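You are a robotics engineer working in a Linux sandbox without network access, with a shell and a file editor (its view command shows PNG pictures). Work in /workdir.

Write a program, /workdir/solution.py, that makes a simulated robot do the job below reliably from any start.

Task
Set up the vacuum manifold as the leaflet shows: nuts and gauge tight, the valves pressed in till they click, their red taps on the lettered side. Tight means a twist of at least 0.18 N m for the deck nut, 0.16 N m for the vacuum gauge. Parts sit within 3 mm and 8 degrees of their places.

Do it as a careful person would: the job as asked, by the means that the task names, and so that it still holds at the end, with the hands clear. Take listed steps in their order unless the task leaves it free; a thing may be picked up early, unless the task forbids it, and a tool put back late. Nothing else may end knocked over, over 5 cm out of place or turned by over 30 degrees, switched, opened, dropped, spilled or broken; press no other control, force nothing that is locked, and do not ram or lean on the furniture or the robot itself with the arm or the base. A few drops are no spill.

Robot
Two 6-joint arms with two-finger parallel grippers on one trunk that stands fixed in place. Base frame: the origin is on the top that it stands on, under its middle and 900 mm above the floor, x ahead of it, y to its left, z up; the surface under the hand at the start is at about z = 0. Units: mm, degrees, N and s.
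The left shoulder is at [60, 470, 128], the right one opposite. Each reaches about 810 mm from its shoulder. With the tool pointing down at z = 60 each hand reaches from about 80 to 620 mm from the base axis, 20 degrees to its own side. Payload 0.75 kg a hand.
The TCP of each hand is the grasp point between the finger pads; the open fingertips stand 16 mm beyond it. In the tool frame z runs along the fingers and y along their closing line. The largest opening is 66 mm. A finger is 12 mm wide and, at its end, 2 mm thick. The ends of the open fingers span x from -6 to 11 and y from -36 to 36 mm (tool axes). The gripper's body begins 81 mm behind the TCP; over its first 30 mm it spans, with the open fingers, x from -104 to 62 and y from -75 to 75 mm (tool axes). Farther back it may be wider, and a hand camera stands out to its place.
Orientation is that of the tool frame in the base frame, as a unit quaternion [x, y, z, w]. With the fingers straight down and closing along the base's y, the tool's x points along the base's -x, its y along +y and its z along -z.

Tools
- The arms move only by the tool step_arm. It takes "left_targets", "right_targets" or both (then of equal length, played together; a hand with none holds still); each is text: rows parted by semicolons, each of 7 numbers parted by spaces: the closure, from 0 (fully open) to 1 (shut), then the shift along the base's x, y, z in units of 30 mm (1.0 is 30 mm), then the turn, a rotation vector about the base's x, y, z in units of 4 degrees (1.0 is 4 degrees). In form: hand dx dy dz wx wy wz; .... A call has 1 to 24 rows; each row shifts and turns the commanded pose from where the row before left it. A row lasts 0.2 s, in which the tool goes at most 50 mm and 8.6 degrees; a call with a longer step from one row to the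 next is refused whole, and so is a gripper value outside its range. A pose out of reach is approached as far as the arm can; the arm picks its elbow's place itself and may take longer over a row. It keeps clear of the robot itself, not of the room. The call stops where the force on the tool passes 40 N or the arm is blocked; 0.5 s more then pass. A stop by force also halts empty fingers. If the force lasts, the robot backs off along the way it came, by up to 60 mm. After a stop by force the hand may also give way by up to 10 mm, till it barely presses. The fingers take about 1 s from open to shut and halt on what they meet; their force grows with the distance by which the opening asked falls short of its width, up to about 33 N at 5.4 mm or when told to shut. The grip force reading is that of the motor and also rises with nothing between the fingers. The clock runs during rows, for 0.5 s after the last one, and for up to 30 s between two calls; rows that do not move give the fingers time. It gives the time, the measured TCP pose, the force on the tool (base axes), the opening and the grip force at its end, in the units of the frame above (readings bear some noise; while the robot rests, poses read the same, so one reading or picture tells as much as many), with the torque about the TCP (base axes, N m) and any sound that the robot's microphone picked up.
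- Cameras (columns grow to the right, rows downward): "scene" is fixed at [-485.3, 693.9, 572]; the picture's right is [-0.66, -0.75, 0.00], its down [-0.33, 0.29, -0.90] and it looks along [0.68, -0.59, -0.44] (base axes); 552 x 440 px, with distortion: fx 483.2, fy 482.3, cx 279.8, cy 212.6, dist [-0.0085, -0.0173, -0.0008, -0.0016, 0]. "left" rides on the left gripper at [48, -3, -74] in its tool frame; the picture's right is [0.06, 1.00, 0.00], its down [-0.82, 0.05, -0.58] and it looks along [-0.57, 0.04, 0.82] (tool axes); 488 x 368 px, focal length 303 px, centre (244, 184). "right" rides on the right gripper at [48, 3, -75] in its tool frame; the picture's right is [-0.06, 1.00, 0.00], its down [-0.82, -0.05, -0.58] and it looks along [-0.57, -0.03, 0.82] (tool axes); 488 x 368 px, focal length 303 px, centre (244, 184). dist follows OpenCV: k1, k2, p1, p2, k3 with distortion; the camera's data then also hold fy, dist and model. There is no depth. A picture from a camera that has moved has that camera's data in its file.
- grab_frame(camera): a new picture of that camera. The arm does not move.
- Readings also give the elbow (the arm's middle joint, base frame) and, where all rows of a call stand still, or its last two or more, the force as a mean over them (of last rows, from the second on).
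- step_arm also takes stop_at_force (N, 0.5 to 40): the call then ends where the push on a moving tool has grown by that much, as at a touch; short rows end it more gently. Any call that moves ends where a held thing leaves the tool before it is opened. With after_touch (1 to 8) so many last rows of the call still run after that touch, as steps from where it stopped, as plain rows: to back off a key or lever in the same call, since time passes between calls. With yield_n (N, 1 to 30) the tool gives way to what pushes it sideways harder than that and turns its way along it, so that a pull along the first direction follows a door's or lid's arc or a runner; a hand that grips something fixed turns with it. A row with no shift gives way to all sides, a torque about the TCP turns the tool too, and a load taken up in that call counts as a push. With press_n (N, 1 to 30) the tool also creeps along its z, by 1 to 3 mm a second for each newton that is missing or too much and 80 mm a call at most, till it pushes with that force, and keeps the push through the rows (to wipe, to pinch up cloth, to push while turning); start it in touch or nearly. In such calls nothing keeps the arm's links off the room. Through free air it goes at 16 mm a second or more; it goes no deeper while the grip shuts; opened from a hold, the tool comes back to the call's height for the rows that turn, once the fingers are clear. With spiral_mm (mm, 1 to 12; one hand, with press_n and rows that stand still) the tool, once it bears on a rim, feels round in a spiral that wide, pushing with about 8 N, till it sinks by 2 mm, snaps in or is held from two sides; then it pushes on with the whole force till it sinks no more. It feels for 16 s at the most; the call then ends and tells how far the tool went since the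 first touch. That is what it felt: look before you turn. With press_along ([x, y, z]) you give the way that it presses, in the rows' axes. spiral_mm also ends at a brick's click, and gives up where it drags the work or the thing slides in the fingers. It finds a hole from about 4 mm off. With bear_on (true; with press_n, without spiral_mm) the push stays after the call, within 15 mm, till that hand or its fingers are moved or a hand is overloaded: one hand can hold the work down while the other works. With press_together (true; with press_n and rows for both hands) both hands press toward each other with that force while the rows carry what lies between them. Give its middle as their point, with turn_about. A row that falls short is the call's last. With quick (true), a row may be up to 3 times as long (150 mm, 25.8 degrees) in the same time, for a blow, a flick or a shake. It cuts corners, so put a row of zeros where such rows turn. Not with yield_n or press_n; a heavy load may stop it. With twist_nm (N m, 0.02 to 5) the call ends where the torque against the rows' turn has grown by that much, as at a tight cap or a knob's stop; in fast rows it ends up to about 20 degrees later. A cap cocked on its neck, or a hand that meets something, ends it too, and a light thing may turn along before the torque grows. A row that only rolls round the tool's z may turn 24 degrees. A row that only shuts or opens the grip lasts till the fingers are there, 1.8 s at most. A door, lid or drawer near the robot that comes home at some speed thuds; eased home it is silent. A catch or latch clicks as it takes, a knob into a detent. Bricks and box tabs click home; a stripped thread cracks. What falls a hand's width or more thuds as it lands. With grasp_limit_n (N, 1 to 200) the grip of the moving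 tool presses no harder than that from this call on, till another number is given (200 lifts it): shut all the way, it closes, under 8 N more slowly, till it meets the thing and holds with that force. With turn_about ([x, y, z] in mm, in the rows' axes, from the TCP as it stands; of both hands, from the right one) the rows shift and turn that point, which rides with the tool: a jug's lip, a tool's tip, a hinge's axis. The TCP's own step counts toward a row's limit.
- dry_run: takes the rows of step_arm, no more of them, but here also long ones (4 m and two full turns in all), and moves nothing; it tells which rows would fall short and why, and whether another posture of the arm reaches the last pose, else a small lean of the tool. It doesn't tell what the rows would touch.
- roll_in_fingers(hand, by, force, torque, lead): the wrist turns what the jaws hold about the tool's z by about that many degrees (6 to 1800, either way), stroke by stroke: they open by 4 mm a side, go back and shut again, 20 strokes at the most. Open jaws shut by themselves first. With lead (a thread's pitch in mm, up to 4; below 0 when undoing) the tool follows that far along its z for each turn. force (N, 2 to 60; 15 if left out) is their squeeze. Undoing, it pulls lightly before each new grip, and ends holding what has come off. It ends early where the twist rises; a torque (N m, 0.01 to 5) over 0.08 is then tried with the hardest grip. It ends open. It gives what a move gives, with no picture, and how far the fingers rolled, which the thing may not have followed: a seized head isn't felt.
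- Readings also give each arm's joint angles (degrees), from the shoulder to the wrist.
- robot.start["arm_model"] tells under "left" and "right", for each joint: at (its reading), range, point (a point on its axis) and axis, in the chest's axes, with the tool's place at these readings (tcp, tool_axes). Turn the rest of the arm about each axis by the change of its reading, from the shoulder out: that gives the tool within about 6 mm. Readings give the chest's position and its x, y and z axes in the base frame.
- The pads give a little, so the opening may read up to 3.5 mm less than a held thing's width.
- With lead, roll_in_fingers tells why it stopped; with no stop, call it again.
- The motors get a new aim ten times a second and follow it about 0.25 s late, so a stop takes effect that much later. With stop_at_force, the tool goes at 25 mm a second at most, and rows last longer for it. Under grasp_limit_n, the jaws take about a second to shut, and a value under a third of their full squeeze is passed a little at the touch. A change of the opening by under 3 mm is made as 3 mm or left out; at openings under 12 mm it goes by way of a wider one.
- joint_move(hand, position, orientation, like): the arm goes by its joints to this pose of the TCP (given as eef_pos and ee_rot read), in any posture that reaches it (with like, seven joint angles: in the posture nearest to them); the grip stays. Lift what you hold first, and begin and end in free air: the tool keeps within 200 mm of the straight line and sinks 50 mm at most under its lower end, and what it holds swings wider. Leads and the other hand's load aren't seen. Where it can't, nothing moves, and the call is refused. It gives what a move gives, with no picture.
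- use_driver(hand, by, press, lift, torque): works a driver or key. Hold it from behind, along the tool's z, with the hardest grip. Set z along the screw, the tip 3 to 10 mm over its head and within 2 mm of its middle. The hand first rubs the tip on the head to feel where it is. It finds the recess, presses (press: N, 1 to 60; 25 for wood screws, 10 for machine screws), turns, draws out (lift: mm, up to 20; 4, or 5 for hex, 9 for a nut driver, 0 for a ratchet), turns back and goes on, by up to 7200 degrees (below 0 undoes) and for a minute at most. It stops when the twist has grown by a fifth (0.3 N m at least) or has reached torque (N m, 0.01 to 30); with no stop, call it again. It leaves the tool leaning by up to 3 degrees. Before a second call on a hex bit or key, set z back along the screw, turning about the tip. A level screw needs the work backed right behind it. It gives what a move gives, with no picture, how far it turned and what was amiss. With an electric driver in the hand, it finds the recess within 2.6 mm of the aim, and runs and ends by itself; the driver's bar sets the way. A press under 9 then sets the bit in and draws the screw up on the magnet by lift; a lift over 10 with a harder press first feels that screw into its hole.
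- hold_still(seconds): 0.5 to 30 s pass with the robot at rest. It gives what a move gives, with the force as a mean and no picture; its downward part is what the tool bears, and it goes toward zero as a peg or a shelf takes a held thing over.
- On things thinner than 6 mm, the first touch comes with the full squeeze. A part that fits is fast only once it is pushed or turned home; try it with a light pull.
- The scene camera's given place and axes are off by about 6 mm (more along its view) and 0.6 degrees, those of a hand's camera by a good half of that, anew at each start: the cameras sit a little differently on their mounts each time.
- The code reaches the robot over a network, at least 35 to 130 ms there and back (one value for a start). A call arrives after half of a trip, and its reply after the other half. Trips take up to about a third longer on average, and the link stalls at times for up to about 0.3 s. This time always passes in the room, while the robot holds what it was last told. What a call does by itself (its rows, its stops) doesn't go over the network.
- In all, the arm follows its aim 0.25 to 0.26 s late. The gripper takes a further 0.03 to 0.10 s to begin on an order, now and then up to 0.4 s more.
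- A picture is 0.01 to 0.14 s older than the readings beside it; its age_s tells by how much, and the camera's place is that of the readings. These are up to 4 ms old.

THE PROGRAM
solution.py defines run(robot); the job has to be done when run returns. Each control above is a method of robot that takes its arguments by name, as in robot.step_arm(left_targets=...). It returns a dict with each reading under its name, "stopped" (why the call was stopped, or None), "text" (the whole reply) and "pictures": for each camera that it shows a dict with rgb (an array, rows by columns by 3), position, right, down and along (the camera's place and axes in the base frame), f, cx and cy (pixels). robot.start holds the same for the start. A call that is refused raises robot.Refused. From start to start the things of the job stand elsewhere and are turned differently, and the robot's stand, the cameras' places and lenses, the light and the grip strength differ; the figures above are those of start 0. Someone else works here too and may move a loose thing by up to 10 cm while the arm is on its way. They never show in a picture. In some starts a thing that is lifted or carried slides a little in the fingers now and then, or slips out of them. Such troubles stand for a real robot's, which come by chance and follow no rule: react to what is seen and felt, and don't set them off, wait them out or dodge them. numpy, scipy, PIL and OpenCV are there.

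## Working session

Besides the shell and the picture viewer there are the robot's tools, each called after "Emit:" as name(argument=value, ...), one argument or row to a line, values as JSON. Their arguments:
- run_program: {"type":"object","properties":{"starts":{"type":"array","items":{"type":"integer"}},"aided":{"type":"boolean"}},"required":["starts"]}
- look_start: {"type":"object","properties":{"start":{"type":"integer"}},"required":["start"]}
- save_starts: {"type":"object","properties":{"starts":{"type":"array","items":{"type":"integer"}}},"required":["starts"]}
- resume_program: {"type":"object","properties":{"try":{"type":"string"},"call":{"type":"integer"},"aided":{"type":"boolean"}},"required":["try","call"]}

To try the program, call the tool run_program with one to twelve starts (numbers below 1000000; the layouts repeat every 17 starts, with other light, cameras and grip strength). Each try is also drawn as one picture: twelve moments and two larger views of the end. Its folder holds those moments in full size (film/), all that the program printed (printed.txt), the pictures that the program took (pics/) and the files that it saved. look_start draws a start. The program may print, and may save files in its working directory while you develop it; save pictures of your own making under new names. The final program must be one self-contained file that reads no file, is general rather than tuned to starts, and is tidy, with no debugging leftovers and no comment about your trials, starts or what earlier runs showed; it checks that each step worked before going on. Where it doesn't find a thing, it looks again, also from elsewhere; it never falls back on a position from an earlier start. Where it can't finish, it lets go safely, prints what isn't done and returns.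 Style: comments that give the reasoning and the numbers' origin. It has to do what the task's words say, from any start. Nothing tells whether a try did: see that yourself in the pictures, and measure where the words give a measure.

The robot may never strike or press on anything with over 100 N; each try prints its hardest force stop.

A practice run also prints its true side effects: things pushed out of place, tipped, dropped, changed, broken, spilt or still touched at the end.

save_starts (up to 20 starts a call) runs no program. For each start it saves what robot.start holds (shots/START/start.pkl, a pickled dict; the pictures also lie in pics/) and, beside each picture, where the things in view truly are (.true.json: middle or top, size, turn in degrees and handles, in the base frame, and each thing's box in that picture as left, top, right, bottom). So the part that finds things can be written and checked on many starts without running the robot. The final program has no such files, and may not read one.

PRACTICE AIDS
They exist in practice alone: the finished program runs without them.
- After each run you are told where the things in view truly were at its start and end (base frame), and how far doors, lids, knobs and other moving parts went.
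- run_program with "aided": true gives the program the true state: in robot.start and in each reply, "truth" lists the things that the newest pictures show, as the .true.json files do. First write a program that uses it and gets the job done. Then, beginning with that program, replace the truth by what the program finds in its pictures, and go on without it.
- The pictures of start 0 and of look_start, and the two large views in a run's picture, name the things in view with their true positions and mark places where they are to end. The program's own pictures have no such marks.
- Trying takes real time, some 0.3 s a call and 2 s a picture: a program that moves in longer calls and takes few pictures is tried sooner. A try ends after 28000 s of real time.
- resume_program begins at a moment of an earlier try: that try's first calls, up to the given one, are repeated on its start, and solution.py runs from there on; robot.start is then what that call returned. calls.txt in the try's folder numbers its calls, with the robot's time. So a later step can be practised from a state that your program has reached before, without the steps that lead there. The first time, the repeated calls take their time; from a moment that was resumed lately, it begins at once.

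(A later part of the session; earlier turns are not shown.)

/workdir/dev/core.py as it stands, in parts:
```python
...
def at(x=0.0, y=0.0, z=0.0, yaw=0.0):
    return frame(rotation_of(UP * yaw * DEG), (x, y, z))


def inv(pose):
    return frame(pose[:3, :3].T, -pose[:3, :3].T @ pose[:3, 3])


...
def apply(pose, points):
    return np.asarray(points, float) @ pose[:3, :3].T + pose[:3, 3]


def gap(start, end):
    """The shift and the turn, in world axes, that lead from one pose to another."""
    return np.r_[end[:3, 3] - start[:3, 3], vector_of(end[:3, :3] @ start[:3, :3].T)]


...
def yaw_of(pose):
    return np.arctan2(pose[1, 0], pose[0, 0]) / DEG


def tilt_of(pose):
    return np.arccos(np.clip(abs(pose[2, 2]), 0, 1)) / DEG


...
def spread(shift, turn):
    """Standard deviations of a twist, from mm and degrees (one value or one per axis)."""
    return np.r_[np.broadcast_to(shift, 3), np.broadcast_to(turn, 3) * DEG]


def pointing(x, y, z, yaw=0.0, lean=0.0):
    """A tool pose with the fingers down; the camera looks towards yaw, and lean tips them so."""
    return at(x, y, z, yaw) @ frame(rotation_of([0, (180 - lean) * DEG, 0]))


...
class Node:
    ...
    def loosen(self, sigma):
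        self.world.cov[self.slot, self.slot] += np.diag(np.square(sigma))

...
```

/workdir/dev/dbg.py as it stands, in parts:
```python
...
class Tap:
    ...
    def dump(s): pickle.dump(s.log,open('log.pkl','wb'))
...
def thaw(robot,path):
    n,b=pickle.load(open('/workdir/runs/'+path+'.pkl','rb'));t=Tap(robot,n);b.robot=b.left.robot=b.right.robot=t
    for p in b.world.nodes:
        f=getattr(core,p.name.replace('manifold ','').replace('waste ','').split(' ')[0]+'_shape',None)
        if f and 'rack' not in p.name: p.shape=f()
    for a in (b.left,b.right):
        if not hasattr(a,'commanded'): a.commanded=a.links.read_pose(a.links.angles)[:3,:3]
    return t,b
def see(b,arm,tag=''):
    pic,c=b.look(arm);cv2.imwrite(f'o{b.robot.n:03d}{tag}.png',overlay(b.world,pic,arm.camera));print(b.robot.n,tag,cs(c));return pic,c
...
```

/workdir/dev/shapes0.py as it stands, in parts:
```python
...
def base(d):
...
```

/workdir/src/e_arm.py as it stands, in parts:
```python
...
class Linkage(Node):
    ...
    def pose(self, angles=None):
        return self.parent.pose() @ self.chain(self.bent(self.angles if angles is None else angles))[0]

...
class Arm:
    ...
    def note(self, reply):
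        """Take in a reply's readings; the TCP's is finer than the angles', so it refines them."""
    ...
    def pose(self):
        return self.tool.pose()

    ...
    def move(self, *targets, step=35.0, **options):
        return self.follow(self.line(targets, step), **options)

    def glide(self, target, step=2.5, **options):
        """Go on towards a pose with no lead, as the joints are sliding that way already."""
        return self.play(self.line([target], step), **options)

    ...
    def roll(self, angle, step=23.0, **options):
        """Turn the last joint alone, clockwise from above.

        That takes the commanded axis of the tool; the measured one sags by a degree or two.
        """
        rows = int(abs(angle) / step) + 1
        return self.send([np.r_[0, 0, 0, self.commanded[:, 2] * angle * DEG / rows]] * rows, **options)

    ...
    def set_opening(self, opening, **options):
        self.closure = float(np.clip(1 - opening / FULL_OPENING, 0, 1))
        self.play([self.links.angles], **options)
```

Emit:
resume_program(
  try="015_start0",
  call=152,
)

```text
start 0: the program ran to its end; ended at 345 s after 47 calls; force stops 0; side effects: vm nut0 is still touched; picture: runs/022_start0/film.png
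truly, at the start (base frame, mm): manifold base middle [272.0, 159.0, 42.0], turned -104.0 degrees; waste trough middle [259.0, -90.0, 22.0], turned 28.0 degrees; manifold deck middle [290.0, 379.0, 6.0], turned -1.0 degrees; spin column middle [211.0, 528.0, 26.0], turned -97.0 degrees; column funnel middle [152.0, -205.0, 34.0], turned -92.0 degrees; spin column middle [255.0, 522.0, 26.0], turned -97.0 degrees; column funnel middle [197.0, -206.0, 34.0], turned -92.0 degrees; spin column middle [300.0, 517.0, 26.0], turned -97.0 degrees; column funnel middle [242.0, -207.0, 34.0], turned -92.0 degrees; spin column middle [345.0, 512.0, 26.0], turned -97.0 degrees; column funnel middle [287.0, -209.0, 34.0], turned -92.0 degrees; deck nut middle [96.0, -242.0, 8.0], turned -82.0 degrees; deck nut middle [226.0, -322.0, 8.0], turned -101.0 degrees; vacuum gauge middle [342.0, -308.0, 18.0], turned -58.0 degrees; luer valve middle [202.0, 483.0, 29.0], turned -97.0 degrees; luer valve middle [247.0, 478.0, 29.0], turned -97.0 degrees
truly, at the end (base frame, mm): manifold base middle [263.0, 162.0, 42.0], turned -107.0 degrees; manifold deck middle [271.0, 192.0, 66.0], turned -107.0 degrees; spin column middle [211.0, 528.0, 26.0], turned -97.0 degrees; column funnel middle [152.0, -205.0, 34.0], turned -92.0 degrees; spin column middle [255.0, 522.0, 26.0], turned -97.0 degrees; column funnel middle [197.0, -206.0, 34.0], turned -92.0 degrees; spin column middle [300.0, 517.0, 26.0], turned -97.0 degrees; column funnel middle [242.0, -207.0, 34.0], turned -92.0 degrees; spin column middle [345.0, 512.0, 26.0], turned -97.0 degrees; column funnel middle [287.0, -209.0, 34.0], turned -92.0 degrees; deck nut middle [241.0, 91.0, 80.0], turned 77.0 degrees; deck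 nut middle [226.0, -322.0, 8.0], turned -101.0 degrees; vacuum gauge middle [342.0, -308.0, 18.0], turned -58.0 degrees; luer valve middle [202.0, 483.0, 29.0], turned -97.0 degrees; luer valve middle [247.0, 478.0, 29.0], turned -97.0 degrees; luer valve middle [292.0, 473.0, 29.0], turned -97.0 degrees
2  
167 back t258 j6 159 [74.75 -0.63 72.52] tilt 0.8 [-1.   2.4 -3.4] 0.02 37.6 0.1  
168 fix t259 j6 159 [75.39  0.44 78.84] tilt 0.3 [-0.9 -0.1 -3.3] 0.01 37.6 0.2  
169  manifold base:152/184 deck:309/311 nut 1:77/141
   nut [75.11  0.02 76.97]
170 shut t261 j6 159 [75.96  0.3  78.9 ] tilt 0.3 [-0.4  1.5 -0.5] 0.03 25.2 15.9  
171 turn t264 j6 -160 [76.25  0.75 81.65] tilt 0.7 [-1.9  3.6 -7.8] 0.05 24.4 15.3  
173 back t269 j6 159 [74.74  0.4  78.16] tilt 0.4 [-1.4  2.8 -3.7] 0.01 38.4 0.1  
174  manifold base:152/184 deck:316/318 nut 1:77/140
   nut [75.12  0.01 76.15]
175 shut t271 j6 160 [75.6  -0.02 78.72] tilt 0.4 [-1.8  2.4 -3.2] -0.02 25.2 15.6  
176 turn t274 j6 -159 [75.37 -1.44 79.17] tilt 1.1 [-2.7  3.4 -0.9] 0.02 25.2 15.8  
178 back t279 j6 159 [75.75  2.28 79.94] tilt 0.1 [-1.5  4.2 -3.3] 0.02 38.0 0.0  
179 fix t280 j6 160 [76.44  0.   80.  ] tilt 0.2 [-0.1  1.3 -2. ] -0.03 38.0 0.0  
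180  manifold base:148/186 deck:292/294 nut 1:72/141
   nut [75.06  0.01 75.26]
181 shut t282 j6 160 [76.93  0.73 80.04] tilt 0.2 [-0.6  2.3  0.2] 0.03 25.0 15.4  
182 turn t285 j6 -159 [76.4  -0.74 80.28] tilt 0.6 [-1.9 -0.2 -3. ] 0.09 24.4 15.5  
184 back t290 j6 159 [75.06  0.52 78.15] tilt 0.3 [-3.   4.  -3.7] -0.01 38.4 0.1  
185  manifold base:155/185 deck:295/302 nut 1:75/140
   nut [75.11  0.03 74.51]
186 shut t292 j6 160 [76.85  0.3  79.98] tilt 0.4 [-4.3  5.7 -0.3] 0.02 25.0 15.9  
187 turn t296 j6 -160 [75.99  0.56 79.77] tilt 0.8 [-6.3  8.8 -2.5] 0.03 24.6 16.0  
189 back t300 j6 159 [75.15  3.51 77.78] tilt 0.2 [ 0.9 -0.4 -2.6] 0.02 37.6 0.0  
190 fix t301 j6 160 [76.4   1.02 79.23] tilt 0.1 [ 2.7 -5.  -0.3] 0.01 37.6 0.1  
191  manifold base:150/186 deck:278/281 nut 1:75/139
   nut [75.09  0.02 73.63]
192 shut t303 j6 160 [75.94  0.42 79.15] tilt 0.2 [-0.8  2.5 -2. ] 0.0 25.2 16.0  
193 turn t307 j6 -159 [75.7  -1.07 79.97] tilt 0.6 [ 0.2 -2.3 -0.7] 0.08 25.2 15.8  
195 back t311 j6 160 [74.67 -0.34 77.42] tilt 0.4 [-1.5  4.1 -3.5] 0.03 38.0 0.0  
196  manifold base:147/181 deck:302/303 nut 1:74/140
   nut [75.06  0.01 72.62]
197 shut t313 j6 160 [76.45  0.38 77.81] tilt 0.4 [-2.3  4.2 -0.9] -0.02 24.4 16.1  
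198 turn t316 j6 -118 [72.92  5.12 78.93] tilt 0.5 [ 6.4 -2.8  2.5] -0.24 22.6 10.6 stopped in row 14 (left hand): the torque grew by  
== state s8 call 198
199 roll t345 j6 -124 [75.25 10.44 80.66] tilt 1.2 [-0.6  1.3 -0.4] -0.01 0.0 18.3 the grip shut on nothing 
   > fingers rolled: 7.0 | strokes: 1 | stopped: the grip shut on nothing
```

```bash
cd /workdir; head -26 runs/022_start0/printed.txt | cut -c1-200
```

```text
157 appr t238 j6 48 [76.78  2.03 91.14] tilt 0.2 [ 3.5 -5.3  1.5] -0.02 24.4 33.0  
158 touch t240 j6 48 [76.16  0.56 84.75] tilt 0.4 [-1.2  4.8 -0.9] -0.01 24.4 33.6 stopped in row 7 (left hand): the force on the too 
159 turn t243 j6 -159 [73.84 -0.24 88.28] tilt 1.7 [-1.8  4.7 -0.2] 0.05 24.4 33.2  
161 back t247 j6 159 [74.07 -0.57 83.37] tilt 1.5 [-1.4  4.5 -2.1] -0.01 38.4 0.1  
162 fix t248 j6 160 [76.47  0.22 77.31] tilt 0.2 [ 0.6 -3.3 -0.3] 0.01 38.4 0.0  
163  manifold base:152/184 deck:301/304 nut 1:70/141
   nut [75.1   0.02 77.73]
164 shut t250 j6 160 [76.95  0.79 77.23] tilt 0.2 [ 3.5 -6.6  0.8] 0.01 24.8 15.6  
165 turn t254 j6 -159 [76.01  1.09 76.78] tilt 0.8 [ 0.1  0.3 -1.1] 0.03 24.4 16.2  
167 back t258 j6 159 [74.75 -0.63 72.52] tilt 0.8 [-1.   2.4 -3.4] 0.02 37.6 0.1  
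168 fix t259 j6 159 [75.39  0.44 78.84] tilt 0.3 [-0.9 -0.1 -3.3] 0.01 37.6 0.2  
169  manifold base:152/184 deck:309/311 nut 1:77/141
   nut [75.11  0.02 76.97]
170 shut t261 j6 159 [75.96  0.3  78.9 ] tilt 0.3 [-0.4  1.5 -0.5] 0.03 25.2 15.9  
171 turn t264 j6 -160 [76.25  0.75 81.65] tilt 0.7 [-1.9  3.6 -7.8] 0.05 24.4 15.3  
173 back t269 j6 159 [74.74  0.4  78.16] tilt 0.4 [-1.4  2.8 -3.7] 0.01 38.4 0.1  
174  manifold base:152/184 deck:316/318 nut 1:77/140
   nut [75.12  0.01 76.15]
175 shut t271 j6 160 [75.6  -0.02 78.72] tilt 0.4 [-1.8  2.4 -3.2] -0.02 25.2 15.6  
176 turn t274 j6 -159 [75.37 -1.44 79.17] tilt 1.1 [-2.7  3.4 -0.9] 0.02 25.2 15.8  
178 back t279 j6 159 [75.75  2.28 79.94] tilt 0.1 [-1.5  4.2 -3.3] 0.02 38.0 0.0  
179 fix t280 j6 160 [76.44  0.   80.  ] tilt 0.2 [-0.1  1.3 -2. ] -0.03 38.0 0.0  
180  manifold base:148/186 deck:292/294 nut 1:72/141
   nut [75.06  0.01 75.26]
181 shut t282 j6 160 [76.93  0.73 80.04] tilt 0.2 [-0.6  2.3  0.2] 0.03 25.0 15.4  
182 turn t285 j6 -159 [76.4  -0.74 80.28] tilt 0.6 [-1.9 -0.2 -3. ] 0.09 24.4 15.5  
```

```bash
cd /workdir; cat > solution.py <<'E'
import sys; sys.path.insert(0,'/workdir/dev')
from dbg import *
import dbg
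def run(robot):
    t,b=thaw(robot,'022_start0/s8');t.n=197;L=b.left;R=b.right;n=b.nuts[0];L.note(robot.start)
    def s(tag):
        r=L.reply;p=inv(b.base.pose())@L.pose()@at(0,0,17)
        print(t.n,tag,'t%.0f'%r['time'],'j6 %.1f'%L.links.angles[5],p[:3,3],'tilt %.1f'%tilt_of(p),np.array(r['left_wrist_force']),r['left_wrist_torque'][2],r['left_gripper_width'],r['left_gripper_force'],(r['stopped'] or '')[:50],r.get('sound') or '')
    def regrip(j6):
        L.set_opening(38);L.roll(L.links.angles[5]-j6,twist_nm=3)
        for k in range(3):
            b.base.loosen(spread((1,1,.1),(.05,.05,.5)));n.loosen(spread((.1,.1,.5),.01));see(b,L);print('   nut',n.local[:3,3])
            T=pointing(*apply(b.base.pose(),(75,0,75.5)),yaw_of(L.pose())+180)@at(-2.4,0,-17)
            if np.abs(gap(L.pose(),T)/spread((1,1,1.5),1.2)).max()<1: break
            L.move(T);s('fix')
        L.set_opening(0,grasp_limit_n=200);s('shut');print('   in tool',(inv(L.pose())@n.pose())[:3,3])
    try:
        L.set_opening(38);L.move(at(z=3)@L.pose());L.glide(at(z=-30)@L.pose(),stop_at_force=1.0);s('rebase')
        regrip(160)
        L.roll(190,twist_nm=.12);s('turn');regrip(100)
        for k in range(40):
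            L.roll(4,2.1);s('slow')
            if abs(L.reply['left_wrist_torque'][2])>.5: break
        L.note(t.hold_still(seconds=1));s('hold')
        regrip(100);L.roll(40,2.5,twist_nm=.25);s('again');L.note(t.hold_still(seconds=1));s('hold');L.set_opening(38);see(b,L)
    finally: t.dump()
E
```

```text
(no output)
```

Emit:
resume_program(
  try="022_start0",
  call=197,
)

```text
start 0: the program ran to its end; ended at 386 s after 71 calls; force stops 0; side effects: none; picture: runs/023_start0/film.png
truly, at the start (base frame, mm): manifold base middle [272.0, 159.0, 42.0], turned -104.0 degrees; waste trough middle [259.0, -90.0, 22.0], turned 28.0 degrees; manifold deck middle [290.0, 379.0, 6.0], turned -1.0 degrees; spin column middle [211.0, 528.0, 26.0], turned -97.0 degrees; column funnel middle [152.0, -205.0, 34.0], turned -92.0 degrees; spin column middle [255.0, 522.0, 26.0], turned -97.0 degrees; column funnel middle [197.0, -206.0, 34.0], turned -92.0 degrees; spin column middle [300.0, 517.0, 26.0], turned -97.0 degrees; column funnel middle [242.0, -207.0, 34.0], turned -92.0 degrees; spin column middle [345.0, 512.0, 26.0], turned -97.0 degrees; column funnel middle [287.0, -209.0, 34.0], turned -92.0 degrees; deck nut middle [96.0, -242.0, 8.0], turned -82.0 degrees; deck nut middle [226.0, -322.0, 8.0], turned -101.0 degrees; vacuum gauge middle [342.0, -308.0, 18.0], turned -58.0 degrees; luer valve middle [202.0, 483.0, 29.0], turned -97.0 degrees; luer valve middle [247.0, 478.0, 29.0], turned -97.0 degrees
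truly, at the end (base frame, mm): manifold base middle [261.0, 165.0, 42.0], turned -108.0 degrees; manifold deck middle [270.0, 194.0, 66.0], turned -108.0 degrees; spin column middle [211.0, 528.0, 26.0], turned -97.0 degrees; column funnel middle [152.0, -205.0, 34.0], turned -92.0 degrees; spin column middle [255.0, 522.0, 26.0], turned -97.0 degrees; column funnel middle [197.0, -206.0, 34.0], turned -92.0 degrees; spin column middle [300.0, 517.0, 26.0], turned -97.0 degrees; column funnel middle [242.0, -207.0, 34.0], turned -92.0 degrees; spin column middle [345.0, 512.0, 26.0], turned -97.0 degrees; column funnel middle [287.0, -209.0, 34.0], turned -92.0 degrees; deck nut middle [237.0, 94.0, 80.0], turned 66.0 degrees; deck nut middle [226.0, -322.0, 8.0], turned -101.0 degrees; vacuum gauge middle [342.0, -308.0, 18.0], turned -58.0 degrees; luer valve middle [202.0, 483.0, 29.0], turned -97.0 degrees; luer valve middle [247.0, 478.0, 29.0], turned -97.0 degrees; luer valve middle [292.0, 473.0, 29.0], turned -97.0 degrees
37 slow t354 j6 24.7 [77.44 -0.32 77.12] tilt 0.6 [-4.1  1.5 -1.5] 0.03 24.2 32.5  
238 slow t355 j6 20.6 [78.01 -0.61 77.21] tilt 0.6 [-4.6  3.9 -5.5] 0.0 24.2 33.2  
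239 slow t356 j6 17.0 [78.08 -0.98 77.1 ] tilt 0.6 [-3.6  3.  -2.6] 0.09 24.2 32.7  
240 slow t357 j6 12.9 [78.22 -1.2  77.18] tilt 0.6 [-5.1  2.  -2.6] 0.12 24.2 33.5  
241 slow t358 j6 8.9 [78.15 -1.5  77.07] tilt 0.7 [-5.5  5.7 -4.1] 0.06 24.2 33.1  
242 slow t359 j6 4.9 [78.24 -1.62 77.04] tilt 0.6 [-4.5  1.3 -0.9] 0.03 24.2 33.6  
243 slow t360 j6 0.9 [78.46 -1.82 77.05] tilt 0.7 [-6.3  4.4 -3.3] 0.06 24.2 33.1  
244 slow t362 j6 -2.9 [78.48 -2.06 77.03] tilt 0.7 [-6.   4.1 -3.8] 0.09 24.2 33.1  
245 slow t362 j6 -6.8 [78.51 -2.09 77.02] tilt 0.7 [-4.6  2.4 -1.2] 0.14 24.2 33.9  
246 slow t364 j6 -10.6 [78.65 -2.3  77.  ] tilt 0.8 [-6.4  4.4 -3.4] 0.16 24.2 32.8  
247 slow t364 j6 -14.3 [78.74 -2.52 76.98] tilt 0.8 [-5.   4.9 -1.5] 0.22 24.2 32.7  
248 slow t366 j6 -18.0 [78.77 -2.75 77.18] tilt 0.8 [-6.7  4.5 -6.6] 0.25 24.2 33.2  
249 slow t367 j6 -21.7 [78.76 -2.9  77.18] tilt 0.9 [-4.3  0.7 -0.9] 0.3 24.2 33.3  
250 slow t368 j6 -25.5 [78.77 -3.15 77.28] tilt 0.9 [-5.5  5.  -2.5] 0.35 24.4 33.3  
251 slow t369 j6 -29.5 [78.68 -3.43 77.26] tilt 1.0 [-5.1  3.8 -1.7] 0.45 24.4 33.1  
252 slow t370 j6 -32.8 [78.72 -3.76 77.35] tilt 1.1 [-5.3  4.1 -1. ] 0.48 24.4 33.1  
253 slow t371 j6 -37.1 [78.62 -4.01 77.33] tilt 1.2 [-6.4  2.1 -0.5] 0.48 24.4 33.2  
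254 slow t372 j6 -40.7 [78.73 -4.2  77.34] tilt 1.2 [-4.  -2.8 -0.5] 0.52 24.4 32.7  
255 hold t373 j6 -41.5 [78.75 -4.3  77.34] tilt 1.2 [-2.7 -2.6  0. ] 0.45 24.4 33.4  
258  manifold base:115/190 deck:118/144 nut 1:35/121
   nut [75.33  0.03 72.59]
259 fix t378 j6 99.1 [72.05  1.09 79.74] tilt 0.3 [ 0.3 -1.4 -1.1] -0.05 37.6 0.0  
260  manifold base:125/187 deck:113/177 nut 1:54/137
   nut [75.35 -0.12 72.58]
261 fix t380 j6 99.1 [73.11  2.82 78.48] tilt 0.3 [-0.9  1.9 -1.4] -0.05 37.6 0.2  
262  manifold base:128/190 deck:100/167 nut 1:60/139
   nut [75.38 -0.26 72.8 ]
263 fix t381 j6 99.0 [73.7  -0.18 74.21] tilt 0.4 [ 1.2 -2.3  0.9] 0.02 37.6 0.1  
264 shut t382 j6 99.0 [74.07  0.19 74.24] tilt 0.4 [ 0.8 -2.  -0.7] -0.01 24.8 33.2  
   in tool [ 1.32 -0.41 18.45]
265 again t384 j6 96.8 [73.41  0.61 74.52] tilt 0.3 [ 1.3 -1.4 -0.1] -0.32 24.8 33.0 stopped in row 3 (left hand): the torque grew by t 
266 hold t385 j6 97.2 [73.31  0.57 74.51] tilt 0.3 [0.4 0.6 0.5] -0.21 24.8 33.6  
268  manifold base:117/184 deck:126/158 nut 1:48/140
```

```bash
cd /workdir; head -40 runs/023_start0/printed.txt | cut -c1-150
```

```text
200 rebase t317 j6 160.2 [77.97  2.36 81.84] tilt 0.6 [-1.4  1.8 -0.9] -0.03 38.4 0.0 stopped in row 4 (left hand): the force on the too 
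203  manifold base:158/191 deck:295/296 nut 1:73/139
   nut [75.15  0.05 72.87]
204 fix t320 j6 159.9 [72.54 -1.78 73.64] tilt 0.4 [ 0.7 -1.5 -1.1] 0.0 38.4 0.1  
205  manifold base:158/188 deck:282/285 nut 1:73/140
   nut [75.27  0.1  73.05]
206 fix t322 j6 159.6 [71.91 -1.22 75.05] tilt 0.4 [-1.9  3.3 -0.7] 0.02 38.4 0.0  
207  manifold base:155/185 deck:287/291 nut 1:81/141
   nut [75.35  0.15 73.28]
208 shut t323 j6 159.6 [71.99 -1.28 75.11] tilt 0.5 [-2.1  2.9 -0.9] 0.02 24.2 33.2  
   in tool [ 3.66 -0.06 18.8 ]
209 turn t326 j6 -29.3 [77.7  -9.59 74.89] tilt 2.4 [-8.1  1.2 -1.7] 0.07 24.4 32.7  
212  
   nut [75.35  0.15 73.28]
213 fix t330 j6 99.8 [70.47  0.75 74.71] tilt 0.5 [ 0.2 -0.3 -2.6] 0.02 38.6 1.3  
214  
   nut [75.35  0.15 73.28]
215 fix t332 j6 99.8 [70.85  0.78 75.4 ] tilt 0.5 [-3.8  6.7 -4.1] -0.06 38.8 1.6  
216  manifold base:91/188 deck:157/159 nut 1:15/123
   nut [75.36  0.16 73.24]
217 fix t333 j6 100.0 [75.08  4.24 77.32] tilt 0.5 [ 1.  -0.1 -2.6] -0.01 38.2 0.2  
218 shut t334 j6 100.1 [73.72  0.12 77.21] tilt 0.4 [ 0.  -0.9  3.3] -0.03 24.2 32.6  
   in tool [ 1.29 -1.01 20.97]
219 slow t335 j6 96.4 [73.93  0.27 77.21] tilt 0.4 [-3.9  7.  -2.1] 0.01 24.2 32.8  
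220 slow t336 j6 92.4 [74.14  0.41 77.22] tilt 0.3 [-3.2  6.9 -2.9] 0.03 24.2 33.3  
221 slow t338 j6 88.5 [74.27  0.54 77.23] tilt 0.3 [-1.7  3.1 -0.6] -0.01 24.2 32.7  
222 slow t338 j6 84.6 [74.28  0.61 77.33] tilt 0.3 [-2.5  2.9  0.4] 0.03 24.2 33.2  
223 slow t340 j6 80.6 [74.52  0.65 77.33] tilt 0.3 [-4.6  8.8 -1.1] -0.01 24.2 33.1  
224 slow t341 j6 76.6 [74.72  0.78 77.32] tilt 0.3 [-5.   9.3 -2. ] -0.02 24.2 33.6  
225 slow t342 j6 72.3 [75.14  0.98 77.45] tilt 0.4 [-5.8  8.5 -3.9] 0.05 24.2 32.7  
226 slow t343 j6 68.7 [75.34  1.1  77.46] tilt 0.4 [-4.   6.2 -4.4] 0.07 24.2 32.0  
227 slow t344 j6 64.9 [75.58  1.   77.44] tilt 0.3 [-4.2  7.7 -5.4] 0.09 24.2 33.0  
228 slow t345 j6 60.6 [75.58  0.73 77.24] tilt 0.4 [-3.2  4.9 -4. ] 0.06 24.2 33.5  
229 slow t346 j6 56.7 [75.78  0.72 77.14] tilt 0.4 [-3.4  5.5 -5.7] 0.04 24.2 32.7  
230 slow t347 j6 52.7 [76.04  0.65 77.13] tilt 0.4 [-4.1  5.2 -3.8] 0.05 24.2 32.5  
231 slow t348 j6 48.7 [76.35  0.69 77.14] tilt 0.4 [-0.9  0.7 -0.8] 0.02 24.2 33.0  
232 slow t349 j6 44.6 [76.5   0.23 77.15] tilt 0.5 [-3.6  1.6 -4.9] 0.08 24.2 32.7  
233 slow t350 j6 40.4 [76.74  0.13 77.15] tilt 0.5 [-4.8  2.5 -3.4] 0.04 24.2 33.2  
234 slow t351 j6 36.5 [76.88  0.02 77.14] tilt 0.5 [-4.   3.7 -3.7] 0.01 24.2 32.3  
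235 slow t352 j6 32.4 [77.09 -0.11 77.12] tilt 0.6 [-6.2  5.2 -3.6] -0.03 24.2 32.5  
```

```bash
cd /workdir; ls; ls src dev runs | head -120; wc -l src/*.py dev/*.py; cat src/a_geometry.py src/b_shapes.py
```

```text
dev
pics
runs
shots
solution.py
src
start0
dev:
__pycache__
ba0.py
ba1.pkl
ba1.py
ba2.pkl
ba2.py
build.py
c004.pkl
core.py
dbg.py
edge0.py
fing.pkl
fing.py
g.py
k1.py
k2.pkl
k2.py
k3.py
k4.py
k5.py
k6.py
kin0.py
lib0.py
m.png
m0.png
m1.png
m2.png
mont.py
o_003_left.png
o_006_left.png
o_008_left.png
o_010_left.png
o_013_left.png
o_015_left.png
o_017_left.png
o_021_left.png
o_026_left.png
o_029_left.png
o_031_left.png
o_034_left.png
o_036_left.png
o_040_left.png
o_042_left.png
o_046_right.png
o_049_right.png
o_051_right.png
o_053_right.png
ov.py
ov2.py
shapes0.py
t_cmd.py
t_find.py
vis0.py
zoom.py

runs:
002_start1
003_start0
004_start0
005_start0
006_start1
007_start1
007_start2
008_start0
008_start1
008_start10
008_start11
008_start2
008_start3
008_start4
008_start5
008_start6
008_start7
008_start8
008_start9
009_start0
010_start0
011_start0
012_start0
013_start0
014_start0
015_start0
016_start0
017_start0
018_start0
019_start0
020_start0
021_start0
022_start0
023_start0

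src:
a_geometry.py
b_shapes.py
c_vision.py
d_world.py
e_arm.py
f_bench.py
    89 src/a_geometry.py
   223 src/b_shapes.py
   158 src/c_vision.py
   187 src/d_world.py
   284 src/e_arm.py
    72 src/f_bench.py
    61 dev/ba0.py
    48 dev/ba1.py
    53 dev/ba2.py
     4 dev/build.py
  1011 dev/core.py
    65 dev/dbg.py
    91 dev/edge0.py
    50 dev/fing.py
     9 dev/g.py
    28 dev/k1.py
    27 dev/k2.py
     8 dev/k3.py
    24 dev/k4.py
     6 dev/k5.py
    20 dev/k6.py
    39 dev/kin0.py
    29 dev/lib0.py
    14 dev/mont.py
    14 dev/ov.py
     6 dev/ov2.py
    64 dev/shapes0.py
    30 dev/t_cmd.py
    21 dev/t_find.py
    19 dev/vis0.py
    12 dev/zoom.py
  2766 total
"""Sets up the vacuum manifold: trough, deck, nuts, gauge, valves, columns, funnels.

The arms' readings are off by centimetres while the fits leave about a millimetre.  So the parts
are modelled by their edges, and every hand picture refines, in one Kalman filter, where the parts
are, how they sit in the fingers and what the errors of the arms and cameras are.
Units: mm, degrees (radians inside twists), N.  Poses are 4 x 4 matrices.
"""
import cv2
import numpy as np
from scipy.spatial.transform import Rotation

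UP = np.array([0.0, 0.0, 1.0])
DEG = np.pi / 180


class Trouble(Exception):
    """A step that could not be done."""


# ---------------------------------------------------------------------------- geometry

def frame(rotation=None, origin=(0, 0, 0)):
    pose = np.eye(4)
    pose[:3, 3] = origin
    if rotation is not None:
        pose[:3, :3] = rotation
    return pose


def rotation_of(vector):
    return cv2.Rodrigues(np.array(vector, float))[0]


def vector_of(rotation):
    return Rotation.from_matrix(rotation).as_rotvec()


def at(x=0.0, y=0.0, z=0.0, yaw=0.0):
    return frame(rotation_of(UP * yaw * DEG), (x, y, z))


def inv(pose):
    return frame(pose[:3, :3].T, -pose[:3, :3].T @ pose[:3, 3])


def exp(twist):
    return frame(rotation_of(twist[3:]), twist[:3])


def apply(pose, points):
    return np.asarray(points, float) @ pose[:3, :3].T + pose[:3, 3]


def gap(start, end):
    """The shift and the turn, in world axes, that lead from one pose to another."""
    return np.r_[end[:3, 3] - start[:3, 3], vector_of(end[:3, :3] @ start[:3, :3].T)]


def adjoint(pose):
    """Turns a small motion in a frame's own axes into one about the world's origin."""
    rotation = pose[:3, :3]
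    out = np.zeros((6, 6))
    out[:3, :3] = out[3:, 3:] = rotation
    out[:3, 3:] = np.cross(pose[:3, 3], rotation.T).T
    return out


def yaw_of(pose):
    return np.arctan2(pose[1, 0], pose[0, 0]) / DEG


def tilt_of(pose):
    return np.arccos(np.clip(abs(pose[2, 2]), 0, 1)) / DEG


def wrap(angle, period=360):
    return (angle + period / 2) % period - period / 2


def spread(shift, turn):
    """Standard deviations of a twist, from mm and degrees (one value or one per axis)."""
    return np.r_[np.broadcast_to(shift, 3), np.broadcast_to(turn, 3) * DEG]


def pointing(x, y, z, yaw=0.0, lean=0.0):
    """A tool pose with the fingers down; the camera looks towards yaw, and lean tips them so."""
    return at(x, y, z, yaw) @ frame(rotation_of([0, (180 - lean) * DEG, 0]))


# ---------------------------------------------------------------------------- the parts' edges

# How the colour changes across an edge: the weights of red, green and blue that are larger on
# the inner side.  ANY takes either sign; NONE marks an edge that does not show.
ANY, LIGHT, DARK, BLUE, WARM, RED, GREEN, NONE = range(8)
TINT = np.array([[1 / 3] * 3, [1 / 3] * 3, [-1 / 3] * 3, [-.6, 0, .6], [.6, 0, -.6],
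                 [.6, -.6, 0], [-.4, .8, -.4], [0, 0, 0]], np.float32)


class Shape:
    """Points on a part's edges, and boxes and drums for what it hides.

    A row holds the point, the edge's direction, the normals of its two faces, the outward
    direction, the colour change as an outline and as a fold, and the edge's number.
    """

    def __init__(self):
        self.rows = np.zeros((0, 18))
        self.tubes, self.boxes, self.drums = [], [], []

    def add(self, points, along, face1, face2, outward, rim, fold):
        vectors = [np.broadcast_to(v, points.shape) for v in (along, face1, face2, outward)]
        marks = np.tile([rim, fold, len(self.rows)], (len(points), 1))
        self.rows = np.vstack([self.rows, np.hstack([points, *vectors, marks])])

    def line(self, start, end, face1, face2, rim=ANY, fold=ANY, step=2.0):
        start, end = np.array(start, float), np.array(end, float)
        length = np.linalg.norm(end - start)
        count = max(2, round(length / step))
        points = start + (np.arange(count)[:, None] + .5) / count * (end - start)
        self.add(points, (end - start) / length, face1, face2, np.add(face1, face2), rim, fold)

    def box(self, low, high, rim=ANY, fold=ANY, solid=True, upright=True, foot=True, step=2.0):
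        corners, axes = np.array([low, high], float), np.eye(3)
        for axis in range(3 if upright else 2):
            i, j = [k for k in range(3) if k != axis]
            for side_i in (0, 1):
                for side_j in (0, 1) if foot or axis == 2 else (1,):
                    ends = corners.copy()
                    ends[:, i], ends[:, j] = corners[side_i, i], corners[side_j, j]
                    self.line(*ends, axes[i] * (2 * side_i - 1), axes[j] * (2 * side_j - 1),
                              rim, fold, step)
        if solid:
            self.boxes.append(corners)

    def hollow(self, x, half_length, half_width, z):
        """The upper edge of a rectangular recess."""
        for side in (-1, 1):
            dx, dy = side * half_length, side * half_width
            self.line((x - half_length, dy, z), (x + half_length, dy, z), UP, (0, -side, 0))
            self.line((x + dx, -half_width, z), (x + dx, half_width, z), UP, (-side, 0, 0))

    def ring(self, radius, z, rim=ANY, fold=ANY, face=1, x=0.0):
        """The upper (face 1) or lower (face -1) rim of a cylinder, or a flat circle (face 0)."""
        angle = np.linspace(0, 2 * np.pi, int(np.clip(6 * radius, 16, 90)), endpoint=False)
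        out = np.c_[np.cos(angle), np.sin(angle), 0 * angle]
        faces = (UP * face, out, out + UP * face, rim, fold) if face else (UP, UP, out, rim, rim)
        self.add((x, 0, z) + radius * out, np.cross(UP, out), *faces)

    def tube(self, radius, low, high, kind=ANY, x=0.0):
        self.tubes.append((x, radius, low, high, kind))
        self.drums.append((x, radius, low, high))

    def edges(self, eye):
        """All rows, with the outlines of the cylinders as they show from this place."""
        rows = [self.rows]
        for number, (x, radius, low, high, kind) in enumerate(self.tubes):
            toward = np.r_[eye[0] - x, eye[1], 0]
            distance = max(np.linalg.norm(toward), radius * 1.01)
            toward /= distance
            for side in (-1, 1):
                out = rotation_of(UP * side * np.arccos(radius / distance)) @ toward
                heights = np.arange(low + .6, high, 1.2)
                block = np.tile(np.r_[(x, 0, 0) + radius * out, UP, toward, -toward, out,
                                      kind, kind, -1 - number], (len(heights), 1))
                block[:, 2] = heights
                rows.append(block)
        return np.vstack(rows)

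    def hides(self, points, eye):
        """Which points lie behind the solids; these are shrunk so as to spare their own edges."""
        ray = eye - points
        ray[np.abs(ray) < 1e-6] = 1e-6
        hidden = np.zeros(len(points), bool)
        for low, high in self.boxes:
            a, b = (low + .3 - points) / ray, (high - .3 - points) / ray
            enter, leave = np.minimum(a, b).max(1), np.maximum(a, b).min(1)
            hidden |= (leave > np.maximum(enter, 0)) & (enter < 1)
        for x, radius, low, high in self.drums:
            offset = points[:, :2] - (x, 0)
            square, mixed = (ray[:, :2] ** 2).sum(1), (offset * ray[:, :2]).sum(1)
            root = mixed ** 2 - square * ((offset ** 2).sum(1) - (radius - .3) ** 2)
            half = np.sqrt(np.maximum(root, 0))
            a, b = (low + .3 - points[:, 2]) / ray[:, 2], (high - .3 - points[:, 2]) / ray[:, 2]
            enter = np.maximum((-mixed - half) / square, np.minimum(a, b))
            leave = np.minimum((-mixed + half) / square, np.maximum(a, b))
            hidden |= (root > 0) & (leave > np.maximum(enter, 0)) & (enter < 1)
        return hidden


# The parts' sizes were measured in pictures.  Each origin is under the part's middle.
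# The base's x runs towards the gauge post; its lettered side, opposite the barb, faces -y.
BODY_X, BODY_TOP, STUD_TOP = -30.0, 60.0, 84.0
POST_X, POST_TOP, BRASS_TOP = 142.6, 50.0, 61.0
STUDS = (-105.0, 105.0)                       # along the deck, from its middle
PORTS = (-60.0, -20.0, 20.0, 60.0)
RACK_HOLES = (-67.5, -22.5, 22.5, 67.5)
DECK_TOP, TROUGH_TOP, NUT_TOP, GAUGE_TOP = 12.0, 43.0, 15.0, 35.0
VALVE_TOP, COLUMN_TOP, FUNNEL_TOP = 41.0, 36.0, 58.0


def base_shape():
    shape = Shape()
    top = BODY_TOP - .4                       # what shows as the edge is the middle of a chamfer
    shape.box((-164.7, -49.5, 0), (164.7, 49.5, 9.5), upright=False, foot=False)
    shape.box((BODY_X - 119.9, -28.8, 9.5), (BODY_X + 119.9, 28.8, top), solid=False)
    shape.hollow(BODY_X, 90.2, 24.2, top)
    for low, high in (((-120, -29), (120, -24.2)), ((-120, 24.2), (120, 29)),
                      ((-120, -29), (-90.2, 29)), ((90.2, -29), (120, 29))):
        shape.boxes.append(np.array([(*low, 0), (*high, top)]) + (BODY_X, 0, 0))
    for stud in STUDS:
        shape.tube(2.9, top, STUD_TOP - .5, x=BODY_X + stud)
        shape.ring(2.9, STUD_TOP - .5, fold=NONE, x=BODY_X + stud)
        shape.ring(2.9, top, face=-1, x=BODY_X + stud)
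    shape.tube(3, POST_TOP, BRASS_TOP, WARM, POST_X)
    shape.ring(3, BRASS_TOP, WARM, NONE, x=POST_X)
    shape.ring(3, POST_TOP, WARM, face=-1, x=POST_X)
    for k in range(6):
        first, face, corner, next_face = (at(yaw=60 * k + 30 * i)[:3, 0] for i in (1, 2, 3, 4))
        first, corner = 12 * first + (POST_X, 0, 0), 12 * corner + (POST_X, 0, 0)
        shape.line(first + UP * POST_TOP, corner + UP * POST_TOP, UP, face)
        shape.line(corner + UP * 10, corner + UP * POST_TOP, face, next_face)
    shape.drums.append((POST_X, 10.4, 0, POST_TOP))
    return shape


def deck_shape():
    shape = Shape()
    top = DECK_TOP - .2
    shape.box((-120, -29, 0), (120, 29, top), BLUE)
    for port in PORTS:
        shape.ring(8.55, top, WARM, face=0, x=port)       # white is warmer than the deck's blue
        shape.ring(3.2, top, DARK, face=0, x=port)
    for stud in STUDS:
        shape.ring(3.4, top, DARK, face=0, x=stud)
    return shape


def trough_shape():
    shape = Shape()
    top = TROUGH_TOP - .2
    shape.box((-87.8, -22.1, 2), (87.8, 22.1, top), WARM, upright=False)
    shape.hollow(0, 85.4, 19.7, top)
    for side in (-1, 1):
        shape.line((5.9 * side, -19.7, top), (5.9 * side, 19.7, top), UP, (side, 0, 0))
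    return shape


def rack_shape(half_width):
    shape = Shape()
    shape.box((-89.7, -half_width, 0), (89.7, half_width, 18), foot=False)
    return shape


def nut_shape():
    shape = Shape()
    shape.ring(12.8, NUT_TOP, DARK)
    shape.ring(3.1, NUT_TOP, DARK, face=0)
    shape.ring(12.8, 2.2, DARK, face=-1)
    shape.tube(12.8, 2.2, NUT_TOP, DARK)
    return shape


def gauge_shape():
    shape = Shape()
    shape.ring(20, GAUGE_TOP, LIGHT, face=0)
    shape.ring(21.4, 34.1, fold=NONE)
    shape.ring(21.4, 17.4, face=-1)
    shape.tube(21.4, 17.4, 34.1)
    shape.tube(7.3, 0, 17.4, WARM)
    shape.ring(7.3, 0, WARM, face=-1)
    return shape


def valve_shape():
    """The tap is on its -y side."""
    shape = Shape()
    shape.ring(6.85, VALVE_TOP, LIGHT, face=0)
    shape.ring(4.8, VALVE_TOP, face=0)
    shape.ring(3.1, VALVE_TOP - 1.65, DARK, face=0)
    shape.tube(6.85, 10, VALVE_TOP - 1.65)
    shape.box((-8.8, -12.65, 17.2), (8.8, -10, 19.8), RED, NONE, step=1)
    return shape


def column_shape():
    shape = Shape()
    shape.ring(7.5, COLUMN_TOP, BLUE)
    shape.ring(5.8, COLUMN_TOP, DARK, face=0)
    shape.ring(4.3, COLUMN_TOP - 1.5, DARK, face=0)
    shape.tube(6.3, 12, COLUMN_TOP - 3, BLUE)
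    shape.drums.append((0, 7.5, COLUMN_TOP - 3, COLUMN_TOP - 1.5))
    return shape


def funnel_shape():
    shape = Shape()
    shape.ring(11.55, FUNNEL_TOP, fold=NONE)
    shape.ring(9.65, FUNNEL_TOP, face=0)
    shape.ring(11.55, 57.5, NONE, GREEN)
    shape.ring(11.55, 53, GREEN, GREEN, face=-1)
    shape.tube(11.55, 25, 53)
    return shape


def finger_outline(opening, side):
    """A finger's outline as its camera sees it, in the tool frame, from the base of its far edge
    round the tip to its knuckle; fitted to pictures at several openings."""
    corners = np.array([(-25.4, 6.3, -45), (-2.56, -.1, 17), (7.3, .1, 17.5), (7.3, 1, 17.5),
                        (14.8, 17.5, -20), (17.4, 23.2, -33), (17.4, 120, -33)])
    return (corners + (0, opening / 2, 0)) * (1, side, 1)
```

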